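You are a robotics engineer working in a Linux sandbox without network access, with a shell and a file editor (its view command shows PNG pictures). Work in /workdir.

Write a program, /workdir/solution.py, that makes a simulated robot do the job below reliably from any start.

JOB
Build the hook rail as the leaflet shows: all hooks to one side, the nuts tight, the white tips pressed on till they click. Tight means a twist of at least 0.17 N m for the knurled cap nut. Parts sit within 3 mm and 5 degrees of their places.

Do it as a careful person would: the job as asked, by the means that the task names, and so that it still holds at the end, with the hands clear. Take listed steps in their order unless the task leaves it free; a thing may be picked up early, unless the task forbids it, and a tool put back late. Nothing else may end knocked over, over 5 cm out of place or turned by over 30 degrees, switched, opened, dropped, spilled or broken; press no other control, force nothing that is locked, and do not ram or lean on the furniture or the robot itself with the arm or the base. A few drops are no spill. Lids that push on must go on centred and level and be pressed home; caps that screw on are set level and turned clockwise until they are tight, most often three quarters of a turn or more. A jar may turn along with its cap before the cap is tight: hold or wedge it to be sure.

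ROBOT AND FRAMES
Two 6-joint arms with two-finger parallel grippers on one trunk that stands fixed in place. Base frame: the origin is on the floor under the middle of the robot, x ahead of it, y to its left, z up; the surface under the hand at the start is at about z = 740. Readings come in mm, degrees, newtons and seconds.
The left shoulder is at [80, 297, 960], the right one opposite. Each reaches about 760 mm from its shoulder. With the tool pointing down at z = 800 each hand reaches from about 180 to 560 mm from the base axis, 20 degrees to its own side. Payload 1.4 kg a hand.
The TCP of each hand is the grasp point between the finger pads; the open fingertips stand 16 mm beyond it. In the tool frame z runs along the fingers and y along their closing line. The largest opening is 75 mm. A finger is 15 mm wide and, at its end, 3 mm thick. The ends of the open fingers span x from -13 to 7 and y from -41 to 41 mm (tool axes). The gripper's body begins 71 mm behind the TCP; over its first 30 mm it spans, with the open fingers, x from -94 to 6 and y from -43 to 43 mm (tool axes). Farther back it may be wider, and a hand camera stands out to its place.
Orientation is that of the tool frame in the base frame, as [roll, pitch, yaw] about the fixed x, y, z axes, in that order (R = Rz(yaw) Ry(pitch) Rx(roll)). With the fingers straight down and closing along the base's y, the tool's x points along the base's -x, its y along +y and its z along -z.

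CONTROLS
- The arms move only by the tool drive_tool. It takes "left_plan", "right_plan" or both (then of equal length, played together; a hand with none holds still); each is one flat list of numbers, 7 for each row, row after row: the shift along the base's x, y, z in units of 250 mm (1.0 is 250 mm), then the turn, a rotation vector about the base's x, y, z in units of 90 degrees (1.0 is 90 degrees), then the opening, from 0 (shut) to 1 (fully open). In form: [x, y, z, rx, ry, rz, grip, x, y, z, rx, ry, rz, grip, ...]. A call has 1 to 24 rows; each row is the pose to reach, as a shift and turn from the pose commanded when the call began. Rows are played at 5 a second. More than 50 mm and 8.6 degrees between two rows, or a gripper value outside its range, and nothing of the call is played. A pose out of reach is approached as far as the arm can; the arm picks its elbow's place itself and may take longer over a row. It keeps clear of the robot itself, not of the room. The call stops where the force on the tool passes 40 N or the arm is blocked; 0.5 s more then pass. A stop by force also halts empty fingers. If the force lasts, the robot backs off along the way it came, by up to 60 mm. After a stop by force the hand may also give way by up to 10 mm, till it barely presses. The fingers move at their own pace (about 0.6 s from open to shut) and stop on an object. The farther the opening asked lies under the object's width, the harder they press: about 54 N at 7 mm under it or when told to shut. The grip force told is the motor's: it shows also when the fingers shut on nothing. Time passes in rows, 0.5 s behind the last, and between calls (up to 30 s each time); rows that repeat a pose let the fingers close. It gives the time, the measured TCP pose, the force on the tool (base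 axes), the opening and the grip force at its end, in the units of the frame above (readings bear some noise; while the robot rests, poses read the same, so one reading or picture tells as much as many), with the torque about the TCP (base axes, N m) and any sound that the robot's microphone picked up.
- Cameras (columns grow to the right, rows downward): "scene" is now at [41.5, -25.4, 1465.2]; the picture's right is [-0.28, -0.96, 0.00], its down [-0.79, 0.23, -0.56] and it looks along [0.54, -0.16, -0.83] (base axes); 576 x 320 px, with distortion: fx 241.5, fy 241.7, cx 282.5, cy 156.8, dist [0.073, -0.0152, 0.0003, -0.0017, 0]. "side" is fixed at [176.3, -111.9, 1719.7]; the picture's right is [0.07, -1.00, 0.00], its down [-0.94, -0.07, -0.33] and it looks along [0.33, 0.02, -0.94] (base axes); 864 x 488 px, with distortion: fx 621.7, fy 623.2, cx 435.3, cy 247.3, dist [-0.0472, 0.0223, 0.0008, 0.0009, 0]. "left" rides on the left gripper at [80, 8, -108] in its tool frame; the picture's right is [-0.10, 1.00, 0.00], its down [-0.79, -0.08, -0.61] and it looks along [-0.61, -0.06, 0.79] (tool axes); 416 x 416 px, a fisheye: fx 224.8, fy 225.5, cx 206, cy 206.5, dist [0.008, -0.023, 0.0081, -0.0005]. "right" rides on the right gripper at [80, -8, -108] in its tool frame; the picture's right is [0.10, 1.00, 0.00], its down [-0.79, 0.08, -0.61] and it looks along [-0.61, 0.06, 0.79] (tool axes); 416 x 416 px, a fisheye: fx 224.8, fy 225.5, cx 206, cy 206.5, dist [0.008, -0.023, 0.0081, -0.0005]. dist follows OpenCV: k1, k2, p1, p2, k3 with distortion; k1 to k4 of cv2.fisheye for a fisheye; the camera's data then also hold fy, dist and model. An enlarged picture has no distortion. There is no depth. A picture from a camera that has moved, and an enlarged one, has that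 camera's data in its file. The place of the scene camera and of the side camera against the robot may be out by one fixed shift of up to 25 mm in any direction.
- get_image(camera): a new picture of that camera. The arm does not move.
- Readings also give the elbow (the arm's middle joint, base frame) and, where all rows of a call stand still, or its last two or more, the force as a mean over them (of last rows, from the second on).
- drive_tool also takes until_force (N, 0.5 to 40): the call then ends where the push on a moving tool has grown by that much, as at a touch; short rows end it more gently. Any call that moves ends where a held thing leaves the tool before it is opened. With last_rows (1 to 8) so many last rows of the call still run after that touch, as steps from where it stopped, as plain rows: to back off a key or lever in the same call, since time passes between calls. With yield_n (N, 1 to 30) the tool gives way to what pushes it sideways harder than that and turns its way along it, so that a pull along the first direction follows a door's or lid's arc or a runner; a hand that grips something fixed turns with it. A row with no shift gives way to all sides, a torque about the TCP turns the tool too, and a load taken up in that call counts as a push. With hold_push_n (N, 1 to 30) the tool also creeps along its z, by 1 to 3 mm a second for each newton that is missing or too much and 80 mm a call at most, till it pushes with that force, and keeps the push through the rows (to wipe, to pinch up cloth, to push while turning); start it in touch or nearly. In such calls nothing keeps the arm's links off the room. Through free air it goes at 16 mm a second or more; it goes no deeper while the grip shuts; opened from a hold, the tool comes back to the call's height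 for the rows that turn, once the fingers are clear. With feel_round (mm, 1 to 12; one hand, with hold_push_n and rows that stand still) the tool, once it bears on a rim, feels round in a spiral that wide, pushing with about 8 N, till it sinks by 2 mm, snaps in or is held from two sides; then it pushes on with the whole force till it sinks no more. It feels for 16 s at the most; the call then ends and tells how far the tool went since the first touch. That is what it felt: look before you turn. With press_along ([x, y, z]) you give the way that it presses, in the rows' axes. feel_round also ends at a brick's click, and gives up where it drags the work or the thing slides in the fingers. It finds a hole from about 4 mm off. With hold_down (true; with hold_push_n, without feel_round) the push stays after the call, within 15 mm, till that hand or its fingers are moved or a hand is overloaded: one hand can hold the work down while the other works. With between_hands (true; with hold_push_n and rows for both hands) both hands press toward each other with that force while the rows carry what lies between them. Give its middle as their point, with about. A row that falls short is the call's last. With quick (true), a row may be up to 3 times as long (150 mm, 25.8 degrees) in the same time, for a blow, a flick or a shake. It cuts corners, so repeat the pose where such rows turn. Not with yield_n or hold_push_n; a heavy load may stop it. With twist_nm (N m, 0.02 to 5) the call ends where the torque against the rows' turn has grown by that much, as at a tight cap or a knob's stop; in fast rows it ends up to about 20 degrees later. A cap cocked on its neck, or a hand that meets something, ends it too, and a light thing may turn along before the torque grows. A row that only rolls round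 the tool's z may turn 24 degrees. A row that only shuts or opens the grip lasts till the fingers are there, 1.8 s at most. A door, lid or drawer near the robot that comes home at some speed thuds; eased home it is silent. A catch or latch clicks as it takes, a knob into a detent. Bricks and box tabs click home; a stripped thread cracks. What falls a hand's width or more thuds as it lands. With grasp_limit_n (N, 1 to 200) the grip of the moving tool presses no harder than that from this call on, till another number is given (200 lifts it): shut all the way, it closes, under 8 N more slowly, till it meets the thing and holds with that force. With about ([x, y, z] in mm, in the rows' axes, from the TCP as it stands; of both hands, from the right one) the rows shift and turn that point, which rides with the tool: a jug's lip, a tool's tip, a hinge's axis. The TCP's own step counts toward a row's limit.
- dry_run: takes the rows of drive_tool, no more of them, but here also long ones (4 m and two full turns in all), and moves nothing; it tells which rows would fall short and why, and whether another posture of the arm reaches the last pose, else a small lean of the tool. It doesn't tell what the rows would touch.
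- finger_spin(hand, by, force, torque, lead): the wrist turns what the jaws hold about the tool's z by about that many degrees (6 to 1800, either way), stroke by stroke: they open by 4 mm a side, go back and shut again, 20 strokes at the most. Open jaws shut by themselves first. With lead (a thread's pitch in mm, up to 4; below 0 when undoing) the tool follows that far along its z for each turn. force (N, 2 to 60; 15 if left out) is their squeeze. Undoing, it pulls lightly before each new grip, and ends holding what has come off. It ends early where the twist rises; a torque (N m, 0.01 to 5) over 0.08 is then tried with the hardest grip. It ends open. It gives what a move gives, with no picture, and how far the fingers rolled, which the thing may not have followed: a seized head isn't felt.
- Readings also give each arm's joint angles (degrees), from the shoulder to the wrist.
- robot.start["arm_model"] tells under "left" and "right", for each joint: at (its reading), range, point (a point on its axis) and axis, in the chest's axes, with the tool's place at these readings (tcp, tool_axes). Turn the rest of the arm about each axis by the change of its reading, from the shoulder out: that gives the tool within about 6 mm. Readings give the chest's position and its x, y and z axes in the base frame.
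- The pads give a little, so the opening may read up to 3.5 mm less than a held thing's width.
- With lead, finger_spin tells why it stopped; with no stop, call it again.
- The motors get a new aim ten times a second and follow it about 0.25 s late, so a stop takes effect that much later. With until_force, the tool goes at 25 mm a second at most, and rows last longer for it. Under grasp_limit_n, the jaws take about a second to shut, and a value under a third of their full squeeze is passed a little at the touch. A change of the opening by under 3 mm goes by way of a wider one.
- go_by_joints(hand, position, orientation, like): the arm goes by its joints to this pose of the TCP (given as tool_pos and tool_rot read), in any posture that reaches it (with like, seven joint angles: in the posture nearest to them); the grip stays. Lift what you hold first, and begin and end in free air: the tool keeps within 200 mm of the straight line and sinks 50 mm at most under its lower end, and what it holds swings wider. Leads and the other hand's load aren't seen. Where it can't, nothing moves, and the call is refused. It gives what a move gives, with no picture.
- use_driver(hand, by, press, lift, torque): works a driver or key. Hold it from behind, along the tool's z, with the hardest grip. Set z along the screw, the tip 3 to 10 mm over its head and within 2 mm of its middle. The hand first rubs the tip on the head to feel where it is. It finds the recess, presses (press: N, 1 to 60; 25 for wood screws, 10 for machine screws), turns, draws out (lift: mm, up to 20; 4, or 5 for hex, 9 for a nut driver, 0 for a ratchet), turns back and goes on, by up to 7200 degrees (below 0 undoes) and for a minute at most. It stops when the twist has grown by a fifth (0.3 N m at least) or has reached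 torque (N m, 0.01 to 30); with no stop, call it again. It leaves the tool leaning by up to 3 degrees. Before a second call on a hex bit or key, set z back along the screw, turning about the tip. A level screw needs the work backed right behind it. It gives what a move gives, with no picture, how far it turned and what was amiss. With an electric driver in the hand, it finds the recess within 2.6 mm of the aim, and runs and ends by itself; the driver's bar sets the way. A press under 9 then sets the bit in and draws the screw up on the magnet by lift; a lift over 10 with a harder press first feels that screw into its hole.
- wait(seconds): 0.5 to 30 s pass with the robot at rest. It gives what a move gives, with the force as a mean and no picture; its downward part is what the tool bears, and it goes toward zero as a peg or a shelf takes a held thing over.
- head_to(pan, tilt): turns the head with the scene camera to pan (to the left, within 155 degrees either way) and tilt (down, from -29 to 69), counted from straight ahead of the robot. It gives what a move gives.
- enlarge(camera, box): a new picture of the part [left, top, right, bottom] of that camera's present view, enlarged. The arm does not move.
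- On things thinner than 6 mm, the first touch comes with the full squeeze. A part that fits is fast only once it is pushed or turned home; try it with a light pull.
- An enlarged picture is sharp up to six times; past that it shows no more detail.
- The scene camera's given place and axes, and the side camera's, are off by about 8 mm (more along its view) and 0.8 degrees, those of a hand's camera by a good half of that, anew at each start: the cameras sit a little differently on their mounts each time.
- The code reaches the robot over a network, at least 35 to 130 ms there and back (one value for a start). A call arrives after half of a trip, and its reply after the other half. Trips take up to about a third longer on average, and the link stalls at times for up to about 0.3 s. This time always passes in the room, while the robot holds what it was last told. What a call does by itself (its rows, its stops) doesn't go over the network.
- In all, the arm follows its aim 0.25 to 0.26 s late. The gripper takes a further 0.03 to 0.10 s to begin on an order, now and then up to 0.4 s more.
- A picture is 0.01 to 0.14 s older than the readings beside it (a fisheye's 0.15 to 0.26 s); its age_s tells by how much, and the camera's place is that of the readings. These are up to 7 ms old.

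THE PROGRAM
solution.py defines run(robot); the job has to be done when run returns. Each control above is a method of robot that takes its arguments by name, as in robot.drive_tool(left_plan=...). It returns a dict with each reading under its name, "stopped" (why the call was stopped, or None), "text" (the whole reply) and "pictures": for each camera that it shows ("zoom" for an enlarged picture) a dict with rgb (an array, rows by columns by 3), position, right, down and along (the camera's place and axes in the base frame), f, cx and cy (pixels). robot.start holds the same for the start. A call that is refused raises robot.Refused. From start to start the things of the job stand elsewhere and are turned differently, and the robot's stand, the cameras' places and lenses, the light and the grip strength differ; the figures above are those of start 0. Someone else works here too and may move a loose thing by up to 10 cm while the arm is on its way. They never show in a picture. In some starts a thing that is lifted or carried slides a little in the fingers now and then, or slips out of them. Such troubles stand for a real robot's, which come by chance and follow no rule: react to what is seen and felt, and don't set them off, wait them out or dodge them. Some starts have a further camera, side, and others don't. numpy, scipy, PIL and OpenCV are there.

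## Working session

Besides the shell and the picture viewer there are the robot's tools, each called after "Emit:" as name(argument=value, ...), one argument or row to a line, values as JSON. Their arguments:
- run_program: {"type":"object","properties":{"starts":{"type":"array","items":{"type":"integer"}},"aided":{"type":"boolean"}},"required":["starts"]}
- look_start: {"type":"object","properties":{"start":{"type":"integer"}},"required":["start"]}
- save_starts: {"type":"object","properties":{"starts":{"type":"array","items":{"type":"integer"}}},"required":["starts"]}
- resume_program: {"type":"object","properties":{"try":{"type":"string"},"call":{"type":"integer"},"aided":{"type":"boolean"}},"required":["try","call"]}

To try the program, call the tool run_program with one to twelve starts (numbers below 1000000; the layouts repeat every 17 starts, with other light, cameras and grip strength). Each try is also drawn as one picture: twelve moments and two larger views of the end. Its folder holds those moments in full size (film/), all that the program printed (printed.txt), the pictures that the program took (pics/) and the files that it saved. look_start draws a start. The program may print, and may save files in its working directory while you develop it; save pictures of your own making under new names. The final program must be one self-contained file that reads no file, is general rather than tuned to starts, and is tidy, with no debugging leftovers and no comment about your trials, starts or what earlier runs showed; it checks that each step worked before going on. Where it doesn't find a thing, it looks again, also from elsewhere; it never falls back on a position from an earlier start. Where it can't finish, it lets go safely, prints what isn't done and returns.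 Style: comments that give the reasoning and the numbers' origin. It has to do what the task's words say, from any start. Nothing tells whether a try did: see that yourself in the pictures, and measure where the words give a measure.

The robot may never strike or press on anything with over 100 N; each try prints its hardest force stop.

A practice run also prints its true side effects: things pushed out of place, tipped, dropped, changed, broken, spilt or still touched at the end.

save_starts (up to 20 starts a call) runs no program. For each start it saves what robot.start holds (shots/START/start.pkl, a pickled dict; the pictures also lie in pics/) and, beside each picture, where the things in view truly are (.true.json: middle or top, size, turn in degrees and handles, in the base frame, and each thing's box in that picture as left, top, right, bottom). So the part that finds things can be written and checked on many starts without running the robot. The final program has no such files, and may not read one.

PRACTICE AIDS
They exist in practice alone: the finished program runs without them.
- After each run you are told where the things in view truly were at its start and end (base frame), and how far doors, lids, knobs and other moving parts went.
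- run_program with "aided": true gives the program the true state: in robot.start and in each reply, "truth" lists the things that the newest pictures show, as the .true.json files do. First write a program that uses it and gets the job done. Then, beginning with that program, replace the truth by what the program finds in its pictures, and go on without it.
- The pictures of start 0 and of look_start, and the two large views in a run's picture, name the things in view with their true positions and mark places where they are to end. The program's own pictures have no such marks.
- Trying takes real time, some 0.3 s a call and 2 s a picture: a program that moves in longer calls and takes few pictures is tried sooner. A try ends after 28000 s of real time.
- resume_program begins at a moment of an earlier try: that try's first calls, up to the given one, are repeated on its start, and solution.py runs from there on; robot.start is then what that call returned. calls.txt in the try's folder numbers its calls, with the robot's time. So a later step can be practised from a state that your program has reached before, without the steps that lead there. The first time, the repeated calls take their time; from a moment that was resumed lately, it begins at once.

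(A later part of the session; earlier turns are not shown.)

```bash
cd /workdir && ls && wc -l src/*.py dev/*.py
```

```text
__pycache__
build.sh
bund.py
dev
dev0.py
iddata.py
kin0.py
lay.py
ld.py
lib.py
mont.py
pics
runs
shots
solution.py
src
src_022
src_024
start0
stats.py
sub.py
t.py
t2.py
t3.py
t4.py
tid.py
tmap.py
tplan.py
vis0.py
   115 src/10_kin.py
   236 src/15_shapes.py
    55 src/20_view.py
   164 src/25_fit.py
   198 src/30_survey.py
   277 src/40_arm.py
   227 src/50_plan.py
   278 src/60_job.py
   161 src/65_hands.py
   286 src/70_build.py
    49 dev/00_log.py
    33 dev/collect1.py
    17 dev/e1.py
    16 dev/e2.py
    23 dev/e3.py
    35 dev/e4.py
    12 dev/e5.py
    57 dev/e6.py
     6 dev/main.py
  2245 total
```

```bash
cd /workdir && cat src/10_kin.py src/15_shapes.py src/20_view.py
```

```text
import copy
import functools
import itertools

import numpy as np
import cv2
from scipy.spatial import ConvexHull
from scipy.optimize import least_squares
from scipy.spatial.transform import Rotation

# ---------------------------------------------------------------- geometry
# All lengths are in mm, all angles in degrees.

UP = np.array([0.0, 0.0, 1.0])
DOWN = np.diag([-1.0, 1.0, -1.0])    # tool axes: fingers down, camera toward the robot
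TABLE = 740.0                        # the calibration makes this the table's height


def unit(v):
    return v / np.maximum(np.linalg.norm(v, axis=-1, keepdims=True), 1e-9)


def norm(v):
    return np.linalg.norm(v, axis=-1)


def wrap(angle, period=360.0):
    return (angle + period / 2) % period - period / 2


def heading(v):
    return np.degrees(np.arctan2(v[..., 1], v[..., 0]))


def flat(angle):
    """Level unit vector with this heading."""
    a = np.radians(angle)
    return np.stack([np.cos(a), np.sin(a), 0 * a], -1)


def turn(axis, angle):
    """Rotation about x (0), y (1) or z (2); takes arrays of angles too."""
    a = np.radians(np.asarray(angle, float))
    i, j = (axis + 1) % 3, (axis + 2) % 3
    m = np.zeros(a.shape + (3, 3))
    m[..., axis, axis] = 1
    m[..., i, i] = m[..., j, j] = np.cos(a)
    m[..., j, i] = np.sin(a)
    m[..., i, j] = -np.sin(a)
    return m


def from_rotvec(v):
    return Rotation.from_rotvec(v, degrees=True).as_matrix()


def to_rotvec(m):
    return Rotation.from_matrix(m).as_rotvec(degrees=True)


def between(origin, end, step, angle):
    """Poses from the origin straight to the end, at most `step` and `angle` apart."""
    shift, swing = end[0] - origin[0], to_rotvec(end[1] @ origin[1].T)
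    count = int(max(1, np.ceil(norm(shift) / step), np.ceil(norm(swing) / angle)))
    return [(origin[0] + shift * s, from_rotvec(swing * s) @ origin[1]) for s in np.arange(1, count + 1) / count]


def attitude(yaw, tilt=0.0, roll=0.0):
    """Tool axes. yaw: where the camera looks; tilt swings the fingers that way,
    about their closing line; roll lifts one end of the closing line."""
    return turn(2, yaw) @ turn(0, roll) @ turn(1, -np.asarray(tilt, float)) @ DOWN


# ---------------------------------------------------------------- kinematics
# Link lengths as robot.start["arm_model"] gives them; both arms are alike.

SHOULDER_OUT, UPPER_ARM, FOREARM = 20.0, 264.0, float(np.hypot(245, 60))
FOREARM_KINK = float(np.degrees(np.arctan2(60, 245)))
WRIST_LINK = 74.0
WRIST_TO_TCP = np.array([44.0, 0.0, 166.3])      # tool axes
# Joint ranges: pan, shoulder, elbow, wrist pitch, wrist yaw (0 = straight), roll.
# The elbow stays bent: a stretched arm reads its joints' friction as a force of 40 N.
JOINT_LOW = np.array([-120.0, -60.0, FOREARM_KINK + 14, -88.0, -88.0, -118.0])
JOINT_HIGH = np.array([120.0, 118.0, 165.0, 88.0, 88.0, 118.0])


def forward(q):
    """TCP position (from the top of the pan axis) and tool axes for joint angles q."""
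    upper = np.radians(q[..., 1])
    fore = np.radians(q[..., 1] + q[..., 2] - FOREARM_KINK)
    pitch = q[..., 1] + q[..., 2] + q[..., 3]
    link = np.radians(pitch)
    out = SHOULDER_OUT + UPPER_ARM * np.sin(upper) + FOREARM * np.sin(fore) + WRIST_LINK * np.sin(link)
    up = UPPER_ARM * np.cos(upper) + FOREARM * np.cos(fore) + WRIST_LINK * np.cos(link)
    axes = turn(2, q[..., 0]) @ turn(1, pitch - 180) @ turn(0, q[..., 4]) @ turn(2, q[..., 5]) @ DOWN
    return flat(q[..., 0]) * out[..., None] + UP * up[..., None] + axes @ WRIST_TO_TCP, axes


def inverse(pos, axes):
    """Joint angles, elbow up. Out of reach, the elbow comes out under its lower end."""
    wrist = pos - axes @ WRIST_TO_TCP
    pan = heading(wrist)
    local = turn(2, -pan) @ axes
    pitch = np.degrees(np.arctan2(local[..., 0, 2], local[..., 2, 2])) % 360
    yaw = np.degrees(np.arcsin(np.clip(local[..., 1, 2], -1, 1)))
    rest = turn(0, -yaw) @ turn(1, 180 - pitch) @ local @ DOWN
    out = norm(wrist[..., :2]) - SHOULDER_OUT - WRIST_LINK * np.sin(np.radians(pitch))
    up = wrist[..., 2] - WRIST_LINK * np.cos(np.radians(pitch))
    cos_bend = (out ** 2 + up ** 2 - UPPER_ARM ** 2 - FOREARM ** 2) / (2 * UPPER_ARM * FOREARM)
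    bend = np.arccos(np.clip(cos_bend, -1, 1))
    shoulder = np.degrees(np.arctan2(out, up)
                          - np.arctan2(FOREARM * np.sin(bend), UPPER_ARM + FOREARM * np.cos(bend)))
    elbow = np.degrees(bend) + FOREARM_KINK - 100 * np.maximum(cos_bend - 1, 0)
    return np.stack([pan, shoulder, elbow, pitch - shoulder - elbow, yaw, heading(rest[..., 0])], -1)



# ---------------------------------------------------------------- shapes
# Every thing is a few convex solids. Each has `edges` to look for in a picture, `points`
# all over it, and a `gap` to other points, which tells what hides or would touch what.

def segment(start, end, step):
    """Points along a straight edge, each followed by the edge's direction."""
    count = max(1, int(round(norm(end - start) / step)))
    points = start + np.outer((np.arange(count) + 0.5) / count, end - start)
    return np.c_[points, np.tile(unit(end - start), (count, 1))]


def circle(radius, height, step):
    around = np.linspace(0, 360, max(8, int(2 * np.pi * radius / step)), endpoint=False)
    return np.c_[flat(around) * radius + UP * height, flat(around + 90)]


class Lathe:
    """A turned solid: (radius, height) pairs from its foot up, and the radii of the holes
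    in its foot and top. On a smooth one only the outline shows, on the others every rim."""

    def __init__(self, profile, at=(0, 0, 0), bores=(0, 0), smooth=False, flutes=()):
        self.radii, self.heights = np.array(profile, float).T
        self.at, self.bores, self.smooth, self.flutes = np.array(at, float), bores, smooth, flutes

    def points(self):
        heights = np.union1d(self.heights, np.arange(self.heights[0] + 5, self.heights[-1] - 2, 5))
        return np.concatenate([circle(np.interp(z, self.heights, self.radii), z, 4.0)[:, :3] for z in heights]) + self.at

    def gap(self, points):
        local = points - self.at
        z = local[..., 2]
        return np.maximum(norm(local[..., :2]) - np.interp(z, self.heights, self.radii),
                          np.maximum(self.heights[0] - z, z - self.heights[-1]))

    def edges(self, eye, step):
        eye = eye - self.at
        r, z = self.radii, self.heights
        # A face is seen where the cosine of the angle from the eye's side exceeds its limit.
        limits = (r[:-1] - (z[:-1] - eye[2]) * np.diff(r) / np.diff(z)) / norm(eye[:2])
        limits = np.r_[2 * np.sign(eye[2] - z[0]), limits, 2 * np.sign(z[-1] - eye[2])]
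        found = [circle(bore, height, step) for bore, height in zip(self.bores, z[[0, -1]]) if bore]
        found += [segment(flat(a) * r[0] + UP * (z[0] + 2), flat(a) * r[1] + UP * z[1], step) for a in self.flutes]
        for i in range(len(r)):
            rim = circle(r[i], z[i], step)
            cosine = rim[:, :2] @ unit(eye[:2]) / r[i]
            below, above = cosine > limits[i], cosine > limits[i + 1]
            found.append(rim[below ^ above if self.smooth else below | above])
            if abs(limits[i + 1]) < 1:
                for way in flat(heading(eye) + np.degrees(np.arccos(limits[i + 1])) * np.array([-1, 1])):
                    found.append(segment(way * r[i] + UP * z[i], way * r[i + 1] + UP * z[i + 1], step))
        return np.concatenate(found) + np.r_[self.at, 0, 0, 0]


class Hull:
    """The convex solid round these corners."""

    def __init__(self, corners):
        self.hull = ConvexHull(corners)
        self.corners, self.planes = self.hull.points, self.hull.equations

    def creases(self):
        faces = self.hull.simplices
        return [self.corners[np.intersect1d(faces[a], faces[b])] for a, others in enumerate(self.hull.neighbors)
                for b in others if a < b and self.planes[a, :3] @ self.planes[b, :3] < 0.99]

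    def points(self):
        return np.r_[self.corners, self.edges(None, 5.0)[:, :3]]

    def gap(self, points):
        return (points @ self.planes[:, :3].T + self.planes[:, 3]).max(-1)

    def edges(self, eye, step):
        return np.concatenate([segment(a, b, step) for a, b in self.creases])


class Drilled:
    """A flat solid with upright holes through it."""

    def __init__(self, solid, places, radius):
        self.solid, self.places, self.radius, self.points = solid, places, radius, solid.points

    def gap(self, points):
        to_hole = norm(points[..., None, :2] - self.places[:, :2]).min(-1)
        return np.maximum(self.solid.gap(points), self.radius - to_hole)

    def edges(self, eye, step):
        # The rims are drawn closer than the long edges, since they alone tell the lengthwise place.
        rims = [circle(self.radius, z, step / 2) + np.r_[place, 0, 0, 0]
                for z in np.unique(self.solid.corners[:, 2]) for place in self.places]
        return np.concatenate([self.solid.edges(eye, step)] + rims)


class Posed:
    """A solid that is turned and shifted."""

    def __init__(self, solid, pos, axes):
        self.solid, self.pos, self.axes = solid, np.array(pos, float), axes
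        self.points = solid.points @ axes.T + self.pos

    def gap(self, points):
        return self.solid.gap((points - self.pos) @ self.axes)

    def edges(self, eye, step):
        found = self.solid.edges((eye - self.pos) @ self.axes, step)
        return np.c_[found[:, :3] @ self.axes.T + self.pos, found[:, 3:] @ self.axes.T]


def block(xs, ys, zs):
    return Hull([(x, y, z) for x in xs for y in ys for z in zs])


def fingers(opening, length):
    """The last `length` mm of both fingers, in tool axes. As the hand's camera shows them,
    they are straight on its side, and widen and thicken evenly from a flat end."""
    return [Hull([(x, side * ((opening + PAD_GIVE) / 2 + y), FINGERTIP - back) for back in (0, length)
                  for x in (7, -4.2 - 0.9 * back) for y in (0, 2.75 + 0.173 * back)]) for side in (-1, 1)]


# The parts' sizes, measured in enlarged pictures. A part's origin is in the middle of
# its foot (a hook's: under its hub); a hook's prong lies along x, the rail along y.
FINGERTIP = 16.0
PAD_GIVE = 1.3           # the opening reads this much under the gap between the fingers
PAD = np.array([(x, 0, FINGERTIP - back) for back in np.arange(0, 12, 0.5)
                for x in np.linspace(7, -4.2 - 0.9 * back, 24)])      # points all over a pad's end
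STUD_PLACES = np.outer([127.5, 42.5, -42.5, -127.5], [0, 1, 0])
STUD_TOP = 56.0
PRONG = np.array([46.3, 0.0, 0.0])
PRONG_TOP, HUB_TOP = 40.0, 16.0


def stud(at):
    return [Lathe([(4, 8), (4, 39)], at, smooth=True), Lathe([(4, 38.7), (4, 54.4), (2.9, STUD_TOP)], at)]


def cap_nut(at, flutes=()):
    return [Lathe([(10.7, 0), (10.9, 15.3)], at, (4.6, 0), True, flutes), Lathe([(10.9, 16.6), (8, 21.6), (7.3, 22)], at)]


HOOK_ARM = [Lathe([(3.5, 13), (3.5, 38.8), (2.4, PRONG_TOP)], PRONG),                  # prong, bend and rod
            Posed(Lathe([(3.5, -1.3), (3.5, 8.7)], smooth=True), (41, 0, 7.7), turn(1, 45)),
            Posed(Lathe([(3.5, 8), (3.5, 41.3)], smooth=True), (0, 0, 7.7), turn(1, 90))]
HOOK_BODY = [Lathe([(10, 4.3), (10, 15), (9, HUB_TOP)], bores=(4.6, 4.6))] + [           # hub, saddle and lips
    block((side * inner, side * 19), (-11, 11), zs) for side in (-1, 1) for inner, zs in ((5.5, (4, 7.7)), (15.5, (0.3, 4)))]
SHAPES = {
    "stud": stud((0, 0, 0)),
    "plate": [block((-30, 30), (-170, 170), (0, 8))] + [solid for at in STUD_PLACES for solid in stud(at)],
    "bar": [Drilled(block((-15, 15), (-170, 170), (0, 6)), STUD_PLACES, 4.7)],
    "spacer": [Lathe([(10, 0), (10, 16)], bores=(5.6, 5.6))],
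    "nut": cap_nut((0, 0, 0)),
    "tip": [Lathe([(7.5, 0), (7.5, 12.6), (6.1, 14.6), (4, 16)], bores=(4.2, 0), smooth=True)],
    "hook": HOOK_ARM + HOOK_BODY,
}

# How a dropped part can come to rest, from its convex hull and centre of mass. In the part's
# own axes: what points down, the line to grip along and the point to grip at; then that
# point's height. The shape is built over that point, with y as the line and its top toward x.
RESTS = {
    "lying spacer": ((1, 0, 0), (0, 1, 0), (0, 0, 10), 9.7),
    "lying nut": ((1, 0, 0), (0, 1, 0), (0, 0, 11), 10.8),
    "lying tip": ((1, 0, 0), (0, 1, 0), (0, 0, 9), 7.4),
    "left-lying hook": ((0, 0.98, 0.21), (-1, 0, 0), (0, -8, 5), 19.4),
    "right-lying hook": ((0, -0.98, 0.21), (1, 0, 0), (0, 8, 5), 19.4),
    "upturned nut": ((0, 0, 1), (0, 1, 0), (0, 0, 8), 14.0),
    "upturned tip": ((0, 0, 1), (0, 1, 0), (0, 0, 6), 10.0),
    "upturned hook": ((-0.41, 0, 0.91), (0, -1, 0), (0, 0, 8), 11.3),
}


def fallen(kind, down, line, point, height):
    up = -unit(np.array(down, float))
    axes = np.array([np.cross(line, up), line, up])
    # A standing nut's flutes mirror the table and don't show; on top of a lying one they glitter.
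    solids = cap_nut((0, 0, 0), range(150, 211, 15)) if kind == "lying nut" else SHAPES[kind.split()[-1]]
    return [Posed(solid, UP * height - axes @ point, axes) for solid in solids]


SHAPES.update({kind: fallen(kind, *rest) for kind, rest in RESTS.items()})
PART_KINDS = ("spacer", "nut", "tip", "hook", *RESTS)
ROUND = ("spacer", "nut", "tip", "upturned nut", "upturned tip")         # alike from all sides
SIGHT_STEPS = np.r_[0.5, 1, 2, 3, 4.5, 6:30:2, 30:100:4, 100:200:8]      # along a line of sight


class Thing:
    """Solids with a pose: a part, the fingers, or something in the way."""

    def __init__(self, kind, pos, axes=np.eye(3), solids=None):
        self.kind, self.pos, self.axes = kind, np.array(pos, float), axes
        self.solids = SHAPES[kind] if solids is None else solids
        self.match = 0.0

    def at(self, pos, axes=None):
        return Thing(self.kind, pos, self.axes if axes is None else axes, self.solids)

    def seen_from(self, pos, axes):
        """The same thing in the frame with this pose."""
        return self.at((self.pos - pos) @ axes, axes.T @ self.axes)

    def carried_by(self, pos, axes):
        return self.at(pos + axes @ self.pos, axes @ self.axes)

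    def world(self, points):
        return points @ self.axes.T + self.pos

    def gap(self, points):
        """About how far these points are from it; below 0 inside."""
        local = (points - self.pos) @ self.axes
        return functools.reduce(np.minimum, (solid.gap(local) for solid in self.solids))

    @property
    def sort(self):
        """What it is, however it lies."""
        return self.kind.split()[-1]

    @property
    def yaw(self):
        return heading(self.axes[:, 0])

    def skin(self):
        """Points along its edges, close enough that no finger fits between them."""
        return self.world(np.concatenate([solid.points for solid in self.solids]))

    def edges(self, eye, step, cover=()):
        """Points on the edges that show from there, and the edges' directions."""
        found = np.concatenate([solid.edges((eye - self.pos) @ self.axes, step) for solid in self.solids])
        points = self.world(found[:, :3])
        rays = points[:, None] + unit(eye - points)[:, None] * SIGHT_STEPS[:, None]
        seen = self.gap(rays).min(1) > -0.15
        for other in cover:
            seen &= other.gap(rays).min(1) > 0.7
        return points[seen], found[seen, 3:] @ self.axes.T

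# ---------------------------------------------------------------- pictures

class View:
    """A picture, its lens, and where its camera stood (axes: right, down, along)."""

    def __init__(self, picture):
        self.rgb = np.asarray(picture["rgb"])
        self.size = np.array(self.rgb.shape[1::-1])
        u, _, vt = np.linalg.svd(np.array([picture["right"], picture["down"], picture["along"]]).T)
        self.axes, self.pos = u @ vt, np.array(picture["position"], float)
        self.focal = np.array([picture["f"], picture.get("fy", picture["f"])], float)
        self.centre = np.array([picture["cx"], picture["cy"]], float)
        self.dist = picture.get("dist")
        self.fisheye = picture.get("model") == "fisheye"
        self.joints = self.tool = None            # a hand's picture: see Arm.place

    def pixels(self, points):
        seen = (points - self.pos) @ self.axes
        if self.fisheye:
            side = np.maximum(norm(seen[..., :2]), 1e-9)
            a = np.arctan2(side, seen[..., 2])
            bent = a * (1 + sum(k * a ** (2 * i + 2) for i, k in enumerate(self.dist)))
            xy = seen[..., :2] * (bent / side)[..., None]
        else:
            xy = seen[..., :2] / np.maximum(seen[..., 2:], 1e-3)
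            if self.dist is not None:
                r2 = np.minimum((xy ** 2).sum(-1, keepdims=True), 3.0)
                xy = xy * (1 + self.dist[0] * r2 + self.dist[1] * r2 ** 2)
        return xy * self.focal + self.centre

    def shows(self, pixels, border=2):
        inside = ((pixels >= border) & (pixels <= self.size - 1 - border)).all(-1)
        if self.fisheye:                          # the corners lie outside the lens's circle
            inside &= norm(pixels - self.centre) < 0.56 * self.size[0]
        return inside

    def box(self, points, least):
        """The box for enlarge that holds these points, at least that wide."""
        px = self.pixels(points)
        shape = self.size / self.size[0]
        width = min(max(least, *((px.max(0) - px.min(0)) / shape)), self.size[0])
        half = width * shape / 2
        middle = np.clip((px.max(0) + px.min(0)) / 2, half, self.size - half)
        return [int(round(v)) for v in (*(middle - half), *(middle + half))]


    def crop(self, points, margin):
        """The part that shows these points and that many pixels around them."""
        px = self.pixels(np.atleast_2d(points))
        low = np.clip(px.min(0) - margin, 0, self.size - 8).astype(int)
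        high = np.clip(px.max(0) + margin, low + 8, self.size).astype(int)
        part = copy.copy(self)
        part.rgb, part.size, part.centre = self.rgb[low[1]:high[1], low[0]:high[0]], high - low, self.centre - low
        return part
```

```bash
cd /workdir && cat src/25_fit.py src/30_survey.py
```

```text
# ---------------------------------------------------------------- fitting a shape to a picture

DIRECTIONS = 12          # edge directions told apart in the coarse search
CLEAR_EDGE = 0.12        # a step of this share of the brightness counts as a full edge
DARK = 25.0              # added to the brightness, so that grain in black doesn't count


def outline(view, thing, step, cover):
    """The thing's edge points within the picture, their pixels and unit normals."""
    points, ways = thing.edges(view.pos, step, cover)
    px = view.pixels(points)
    along = unit(view.pixels(points + 0.05 * ways) - px)
    inside = view.shows(px, 3)
    return points[inside], px[inside], (along[:, ::-1] * [1, -1])[inside]


def silhouette(view, things, margin=0):
    """The pixels that these things cover, and that many round them."""
    mask = np.zeros(view.size[::-1], np.uint8)
    for thing in things:
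        for solid in thing.solids:
            points = thing.world(solid.points)
            px = view.pixels(points[(points - view.pos) @ view.axes[:, 2] > 20])
            if len(px):
                cv2.fillConvexPoly(mask, cv2.convexHull(np.round(px).astype(np.int32)), 1)
    return cv2.dilate(mask, cv2.getStructuringElement(cv2.MORPH_ELLIPSE, (2 * margin + 1,) * 2)) > 0


def motion(view, thing, points):
    """Pixels that these points move for each mm of shift and degree of turn of the thing."""
    moves = [np.broadcast_to(e, points.shape) for e in np.eye(3)]
    moves += [np.radians(np.cross(e, points - thing.pos)) for e in np.eye(3)]
    px = view.pixels(points)
    return np.stack([(view.pixels(points + 0.01 * m) - px) / 0.01 for m in moves], -1)


def edge_maps(view, shrink):
    """For each direction, how clearly an edge runs that way near each pixel (0 to 1)."""
    image = cv2.GaussianBlur(view.rgb.astype(np.float32), (0, 0), 0.4 + 0.6 * shrink)
    small = cv2.warpAffine(np.log(image + DARK), np.diag([1 / shrink] * 3)[:2], tuple((view.size / shrink).astype(int)))
    dy, dx = np.gradient(small, axis=(0, 1))
    xx, yy, xy = (dx * dx).mean(2), (dy * dy).mean(2), (dx * dy).mean(2)
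    maps = []
    for a in np.arange(DIRECTIONS) * 2 * np.pi / DIRECTIONS:
        across = np.sqrt(np.maximum((xx - yy) * np.cos(a) + 2 * xy * np.sin(a), 0))
        maps.append(3 * across / (3 * across + CLEAR_EDGE))
    return np.array(maps, np.float32)


def candidates(view, thing, reach, turns=(0,), grain=0.7, step=1.5, cover=(), level=True):
    """Slide the outline over the picture, up to `reach` mm and at each of these turns, and
    give the three places where it meets the most edges. With `level` the thing keeps its height."""
    middle = thing.edges(view.pos, 4 * step)[0].mean(0)
    rates = motion(view, thing, middle)[:, :3] * [1, 1, 0 if level else 1]
    scale = np.linalg.norm(rates, 2)
    shrink = max(1.0, grain * scale)
    half = int(np.ceil(reach * scale / shrink))
    maps = np.pad(edge_maps(view, shrink), ((0, 0), (half, half + 2), (half, half + 2)))
    grid = np.stack(np.meshgrid(*[np.arange(-half, half + 1)] * 2), -1) * shrink
    shifts = grid @ np.linalg.pinv(rates).T
    # Of two equal matches the nearer one is the likelier.
    favour = np.where(norm(shifts) <= reach, 1 - 0.1 * (norm(shifts) / reach) ** 2, 0)
    scores = np.zeros((len(turns),) + favour.shape, np.float32)
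    for angle, total in zip(turns, scores):
        _, px, normals = outline(view, thing.at(thing.pos, turn(2, angle) @ thing.axes), step, cover)
        kinds = np.round(heading(normals) / 180 * DIRECTIONS).astype(int) % DIRECTIONS
        for kind, (x, y) in zip(kinds, np.round(px / shrink).astype(int)):
            total += maps[kind, y:y + 2 * half + 1, x:x + 2 * half + 1]
        total *= favour / max(len(px), 1)
    found = []
    while not found or len(found) < 3 and scores.max() > 0.75 * found[0].match:
        best = np.unravel_index(scores.argmax(), scores.shape)
        shift = shifts[best[1:]] * (scores[best] > 0)
        found.append(thing.at(thing.pos + shift, turn(2, turns[best[0]]) @ thing.axes))
        found[-1].match = scores[best]
        scores[:, norm(shifts - shift) < 3 * grain] = 0
    return found


def search(*arguments, **options):
    return candidates(*arguments, **options)[0]


def find_edges(image, px, normals, reach):
    """Across each outline point, the offset in pixels of the best edge and its clearness."""
    offsets = np.arange(-np.ceil(reach) - 2, np.ceil(reach) + 2.1, 0.5)
    profile = 0
    for aside in (-2, 0, 2):
        at = px[:, None] + normals[:, None] * offsets[:, None] + aside * (normals[:, ::-1] * [1, -1])[:, None]
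        profile += cv2.remap(image, at.astype(np.float32), None, cv2.INTER_LINEAR, borderMode=cv2.BORDER_REPLICATE) / 3
    steps = norm(profile[:, 4:] - profile[:, :-4]) / (norm(profile).mean(1, keepdims=True) + np.sqrt(3) * DARK)
    before, here, after = steps[:, :-2], steps[:, 1:-1], steps[:, 2:]
    clear = np.where((here >= before) & (here > after), 2 * here / (2 * here + CLEAR_EDGE), 0)
    exact = offsets[3:-3] + 0.25 * (before - after) / np.minimum(before - 2 * here + after, -1e-9)
    pick = np.arange(len(px)), (clear * np.exp(-0.5 * (offsets[3:-3] / reach) ** 2 * 2)).argmax(1)
    return np.clip(exact[pick], -2 * reach, 2 * reach), clear[pick]


def refine(views, thing, spread, step=0.8, cover=(), prior=None):
    """Draw the outline onto the nearest edges. `spread` is how far the pose may differ
    from the prior one: three shifts and three turns. The result's `match` is the share
    of its outline that lies on a clear edge."""
    prior = prior or thing
    spread = np.array(spread, float) + 1e-4
    images = [cv2.GaussianBlur(view.rgb.astype(np.float32), (0, 0), 1.0) for view in views]
    for reach_mm, least in ((1.0, 3), (0.7, 2.5), (0.5, 2), (0.4, 1.5), (0.3, 1.5), (0.3, 1.5)):
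        found = [np.zeros((0, 9))]
        for view, image in zip(views, images):
            points, px, normals = outline(view, thing, step, cover)
            if len(points):
                rates = np.einsum("ni,nij->nj", normals, motion(view, thing, points))
                reach = max(reach_mm * norm(rates[:, :3]).mean(), least)
                found.append(np.c_[(*find_edges(image, px, normals, reach), np.full(len(px), reach), rates)])
        found = np.concatenate(found)
        if len(found) < 10:
            return thing.at(thing.pos)
        (offsets, clear, reach), rates = found[:, :3].T, found[:, 3:]
        drift = np.r_[thing.pos - prior.pos, to_rotvec(thing.axes @ prior.axes.T)]
        change = np.zeros(6)
        for _ in range(4):
            misses = (offsets - rates @ change) / reach
            # Neighbouring points err alike, so the outline counts as 50 readings to a pixel.
            weights = clear ** 2 / (1 + (2 * misses) ** 2) ** 2 * 50 / len(found)
            change = np.linalg.solve((rates.T * weights) @ rates + np.diag(spread ** -2.0),
                                     (rates.T * weights) @ offsets - drift / spread ** 2)
        thing = thing.at(thing.pos + change[:3], from_rotvec(change[3:]) @ thing.axes)
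    thing.match = np.mean((clear > 0.35) & (np.abs(misses) < 0.7))
    thing.soft = np.mean(clear * np.exp(-(misses * reach) ** 2))
    return thing


def best_fit(view, thing, reach, spread, turns=(0,), cover=(), level=True):
    """The thing as this picture shows it, within `reach` mm of where it is expected."""
    fits = [refine([view], rough, spread, cover=cover, prior=rough if reach > 8 else thing)
            for rough in candidates(view, thing, reach, turns, grain=0.5, cover=cover, level=level)]
    found = max(fits, key=lambda fit: fit.match)
    found.view = view
    return found


def sight_line(found):
    """From the camera to the middle of what it saw of a thing. A fit gets this
    direction right even where reflections make it miss the distance by 5 mm."""
    return unit(found.edges(found.view.pos, 3.0)[0].mean(0) - found.view.pos)


def raised(found, rise):
    """The pose that looks the same in its picture but lies that much higher."""
    ray = sight_line(found)
    return found.at(found.pos + ray * rise / ray[2])


def crossing(fits, height):
    """Where the lines of sight of several fits meet, at about this height. The doubts are
    0.4 mm across a line (gear play), 4 mm along it, and 1.5 mm in the height."""
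    weight = np.outer(UP, UP) / 1.5 ** 2
    total = weight @ UP * height
    for found in fits:
        ray = sight_line(found)
        own = np.eye(3) / 0.4 ** 2 + np.outer(ray, ray) * (1 / 4 ** 2 - 1 / 0.4 ** 2)
        weight, total = weight + own, total + own @ found.pos
    return fits[-1].at(np.linalg.solve(weight, total))


# ---------------------------------------------------------------- the survey

# The stretch of table that either arm can reach, in tiles that the head camera enlarges.
TILE_XS = ((120, 360), (340, 580), (560, 820))
TILE_YS = ((-700, -310), (-340, 50), (20, 410))
MAP_GRAIN = 0.7          # mm to a pixel of the map, about what the tiles resolve
BAR_LIES = TABLE + 14    # on its two blocks


def warmth(rgb):
    """Red over blue: 0.5 to 0.8 on the table's wood in any light, near 0 on the parts."""
    return np.log((rgb[..., 0] + 8.0) / (rgb[..., 2] + 8.0))


def patches(mask, least):
    """The mask's connected patches of at least that many square mm, as pixel lists."""
    count, labels, stats, _ = cv2.connectedComponentsWithStats(mask.astype(np.uint8))
    return [np.argwhere(labels[y:y + h, x:x + w] == i)[:, ::-1] + (x, y)
            for i, (x, y, w, h, area) in enumerate(stats) if i and area * MAP_GRAIN ** 2 >= least]


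def extent(patch):
    """Its length and breadth in mm."""
    return 4 * MAP_GRAIN * np.linalg.svd(patch - patch.mean(0), compute_uv=False) / np.sqrt(len(patch))


def morph(mask, operation, size):
    disc = cv2.getStructuringElement(cv2.MORPH_ELLIPSE, (int(size / MAP_GRAIN) | 1,) * 2)
    return cv2.morphologyEx(mask.astype(np.uint8), operation, disc) > 0


class Survey:
    """Pictures taken from one place, joined into a map that looks straight down
    on the table between two corners."""

    def __init__(self, tiles, low=(TILE_XS[0][0], TILE_YS[0][0]), high=(TILE_XS[-1][1], TILE_YS[-1][1])):
        eye = tiles[0].pos
        x, y = np.meshgrid(np.arange(high[0], low[0], -MAP_GRAIN), np.arange(high[1], low[1], -MAP_GRAIN), indexing="ij")
        ground = np.stack([x, y, np.full(x.shape, TABLE)], -1)
        rgb, best = np.zeros(ground.shape, np.float32), np.zeros(x.shape)
        for tile in tiles:
            px = tile.pixels(ground).astype(np.float32)
            inside = np.minimum(px, tile.size - 1 - px).min(-1) * tile.shows(px)
            # Each picture has an exposure of its own; its wood is brought to one level.
            wood = tile.rgb[warmth(tile.rgb) > 0.35]
            gain = 130 / np.median(wood[:, 1]) if len(wood) > 2000 else 1.0
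            rgb[inside > best] = gain * cv2.remap(tile.rgb, px, None, cv2.INTER_LINEAR)[inside > best]
            best = np.maximum(best, inside)
        self.view = View(dict(rgb=rgb, position=eye, right=[0, -1, 0], down=[-1, 0, 0], along=[0, 0, -1],
                              f=(eye[2] - TABLE) / MAP_GRAIN, cx=(high[1] - eye[1]) / MAP_GRAIN,
                              cy=(high[0] - eye[0]) / MAP_GRAIN))
        soft = cv2.GaussianBlur(rgb, (0, 0), 1.0)
        warm = warmth(soft)
        self.grey = warm < 0.6 * np.median(warm[warm > 0.35])
        # Brightness as a share of the wood's nearby, which evens out the shadows.
        around = lambda a: cv2.blur((a * ~self.grey).astype(np.float32), (120, 120)) + 1e-3 * a.mean()
        self.light = soft[..., 1] / (around(soft[..., 1]) / around(np.ones(x.shape)))

    def ground(self, px, height):
        """The points at this height that these pixels show."""
        offset = (np.asarray(px, float) - self.view.centre) / self.view.focal * (self.view.pos[2] - height)
        return np.concatenate([self.view.pos[:2] - offset[..., ::-1], 0 * offset[..., :1] + height], -1)

    def strip(self, kind, width, height):
        """The plate or the bar: a black strip, 340 mm long and about this wide."""
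        for patch in patches(morph(self.grey & (self.light < 0.95), cv2.MORPH_OPEN, 7), 0.6 * 340 * width):
            points = self.ground(patch, height + 4)
            _, _, (along, across, _) = np.linalg.svd(points - points.mean(0), full_matrices=False)
            sizes = np.sqrt(12) * (points @ np.c_[along, across]).std(0)
            if abs(sizes[0] - 340) < 30 and abs(sizes[1] - width) < 12:
                guess = Thing(kind, points.mean(0) - 4 * UP, turn(2, wrap(heading(across), 180)))
                view = self.view.crop(guess.world(STUD_PLACES), 100)
                # Its length tells how far away it is: the camera's height may be 30 mm off.
                px = self.view.pixels(guess.pos)
                trials = [search(view, guess.at(self.ground(px, height + rise)), 5, step=3)
                          for rise in range(-36, 37, 6)]
                return refine([view], max(trials, key=lambda trial: trial.match), [3, 3, 6, 0, 0, 1], step=2)
        return None

    def leaflet(self):
        """The leaflet on its stand, from the straight foot of the large white patch."""
        for patch in patches(morph(self.grey & (self.light > 1.05), cv2.MORPH_OPEN, 10), 8000):
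            lowest = np.zeros(self.view.size[0])
            np.maximum.at(lowest, patch[:, 0], patch[:, 1])
            foot = self.ground(np.c_[np.arange(len(lowest)), lowest][lowest > 20], TABLE)
            lines = [(angle, foot @ flat(angle)) for angle in np.arange(-25.0, 25.0, 0.5)]
            angle, ahead = max(lines, key=lambda line: (line[1] < line[1].min() + 5).sum())
            ends = (foot @ flat(angle + 90))[ahead < ahead.min() + 5]
            if np.ptp(ends) > 250 and ahead.min() > 400:
                # It is 425 mm wide and 270 mm high, and its top leans back by 150 mm.
                wedge = Hull([(x, y, z) for x, z in ((0, 0), (145, 270), (170, 270), (170, 0))
                              for y in (ends.min() - 3, ends.max() + 3)])
                return Thing("leaflet", flat(angle) * ahead.min() + UP * TABLE, turn(2, angle), [wedge])
        return None

    def stand(self):
        """The robot's own board, 65 to 140 mm over the table's near edge, and the posts of
        arms and head on it. It reaches no farther than where the wood begins to show."""
        columns = self.view.pixels(np.array([(200, y, TABLE) for y in range(-400, 200, 20)]))[:, 0].astype(int)
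        rows = len(self.grey) - 5 - np.argmin(self.grey[-5::-1, columns], 0)
        front = min(np.median(self.ground(np.c_[columns, rows], 880)[:, 0]), 190)
        posts = [Lathe([(65, 880), (65, 1100)], (x, y, 0)) for x, y in ((60, 300), (60, -300), (-30, 0))]
        return Thing("stand", (0, 0, 0), solids=[block((-150, front + 2), (-470, 470), (802, 885))] + posts)

    def specks(self):
        """What is neither wood nor wide. The parts are under 26 mm wide; the room's things are wider."""
        wide = morph(morph(morph(self.grey, cv2.MORPH_CLOSE, 2), cv2.MORPH_OPEN, 27), cv2.MORPH_DILATE, 3)
        return self.grey & ~wide

    def overlay(self, mask, thing, reach, turns=(0,)):
        """The thing, shifted and turned so that it covers the most of this mask.
        Its `match` is the share of it that lies on the mask."""
        view = self.view.crop(thing.pos, int((reach + 70) / MAP_GRAIN))
        left, top = np.round(self.view.centre - view.centre).astype(int)
        half = int(reach / MAP_GRAIN)
        mask = np.pad(mask[top:top + view.size[1], left:left + view.size[0]], half).astype(np.float32)
        best = None
        for angle in turns:
            trial = thing.at(thing.pos, turn(2, angle) @ thing.axes)
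            shape = silhouette(view, [trial]).astype(np.float32)
            # Blurred, it settles in the middle of a patch that is smaller than itself.
            shares = cv2.matchTemplate(mask, cv2.GaussianBlur(shape, (0, 0), 2), cv2.TM_CCORR) / max(shape.sum(), 1)
            _, share, _, where = cv2.minMaxLoc(shares)
            if best is None or share * shape.sum() > best[0]:
                best = share * shape.sum(), share, trial, np.array(where) - half
        _, share, trial, shift = best
        found = trial.at(self.ground(self.view.pixels(trial.pos) + shift, trial.pos[2]))
        found.match = share
        return found

    def blobs(self, known):
        """The patches that may be parts, leaving out what these known things show."""
        left = morph(self.specks & ~silhouette(self.view, known, int(3 / MAP_GRAIN)), cv2.MORPH_OPEN, 2.5)
        return [patch for patch in patches(morph(left, cv2.MORPH_CLOSE, 4), 100)
                if extent(patch)[0] < 120 and extent(patch)[1] > 8]

    def part(self, patch):
        """The upright part that this patch is likeliest to be."""
        # What stands out from the wood is a part's top: black on a spacer, about as
        # bright as the wood on a chrome nut, and half as bright again on a tip.
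        light = np.percentile(self.light[patch[:, 1], patch[:, 0]], 75)
        hook = extent(patch)[0] > 42 and len(patch) * MAP_GRAIN ** 2 > 500
        kinds = (["hook"] if hook else ["spacer"] if light < 0.55 else ["tip"] if light > 1.45
                 else ["nut"] if light < 1.1 else ["nut", "tip"])
        pos = self.ground(patch.mean(0), TABLE + 12) - 12 * UP
        view = self.view.crop(pos, 130 if hook else 60)
        fits = [refine([view], search(view, Thing(kind, pos), 22 if hook else 8, range(0, 360, 5) if hook else (0,)),
                       [2, 2, 0, 0, 0, 4 * hook]) for kind in kinds]
        return max(fits, key=lambda fit: fit.match + (light - 1.3) * (fit.kind == "tip"))

    def recognise(self, patch, views, covers):
        """The part, in whatever rest, that this patch is, or None. The map is made from
        the first of these close pictures; `covers` lists what hides things in each."""
        mask = np.zeros(self.grey.shape, bool)
        mask[patch[:, 1], patch[:, 0]] = True
        best, best_score = None, 0.23
        # A lying part looks much alike from both ends, so each half of a turn gets a trial of its own.
        for kind, yaw in [(kind, yaw) for kind in PART_KINDS for yaw in (0, 180)[:1 if kind in ROUND else 2]]:
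            guess = Thing(kind, self.ground(patch.mean(0), TABLE + 12) - 12 * UP, turn(2, yaw))
            if guess.sort == "hook":
                guess, reach, turns = self.overlay(mask, guess, 35, range(0, 180, 6)), 4, range(-6, 7, 2)
            else:
                reach, turns = max(extent(patch)[0] / 2 - 5, 9), (0,) if kind in ROUND else range(0, 180, 6)
            spread = np.array([2, 2, 1.5, 0, 0, 4 * (kind not in ROUND)])
            fits = [best_fit(views[0], guess, reach, spread, turns, covers[0])]
            # As a share of the wood's brightness, black reads 0.2 to 0.3, chrome 0.6 to 0.9, white over 1.2.
            light = np.median(self.light[silhouette(self.view, fits)]) if fits[0].match else np.nan
            darkest, brightest = dict(spacer=(0, 0.45), tip=(1.1, 9)).get(guess.sort, (0.4, 1.15))
            if darkest < light < brightest:
                fits.append(best_fit(views[1], fits[0], 3, spread / 2, cover=covers[1]))
                match = (fits[0].match + fits[1].match) / 2
                # Chrome is full of edges, on which a small outline matches by chance up to 0.65.
                # Below that it also has to account for the whole patch.
                explained = 1 if match > 0.68 else silhouette(self.view, fits[:1], 2)[mask].mean()
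                score = match * explained * (0.8 if kind in ("upturned nut", "upturned tip") else 1)
                log("    ", kind, match, explained, light)
                if score > best_score:
                    best, best_score = crossing(fits, TABLE), score
        return best

    def room(self):
        wood = ~morph(self.grey, cv2.MORPH_OPEN, 27) & self.view.rgb.any(-1)
        return cv2.distanceTransform(np.pad(wood, 1).astype(np.uint8), cv2.DIST_L2, 3)[1:-1, 1:-1] * MAP_GRAIN

    def bare(self, points):
        """For each point on the table, how many mm of bare wood lie all round it."""
        px = np.clip(np.round(self.view.pixels(points)).astype(int), 0, self.view.size - 1)
        return self.room[px[..., 1], px[..., 0]]

    def follow(self, plate, cover):
        """The plate, with these parts on it, near where it was."""
        view = self.view.crop(plate.skin, 220)
        rough = search(view, plate.at(plate.pos * [1, 1, 0] + TABLE * UP), 110, range(-12, 13, 2), 2.0, 4.0, cover)
        return refine([view], rough, [3, 3, 0, 0, 0, 1], step=2)
```

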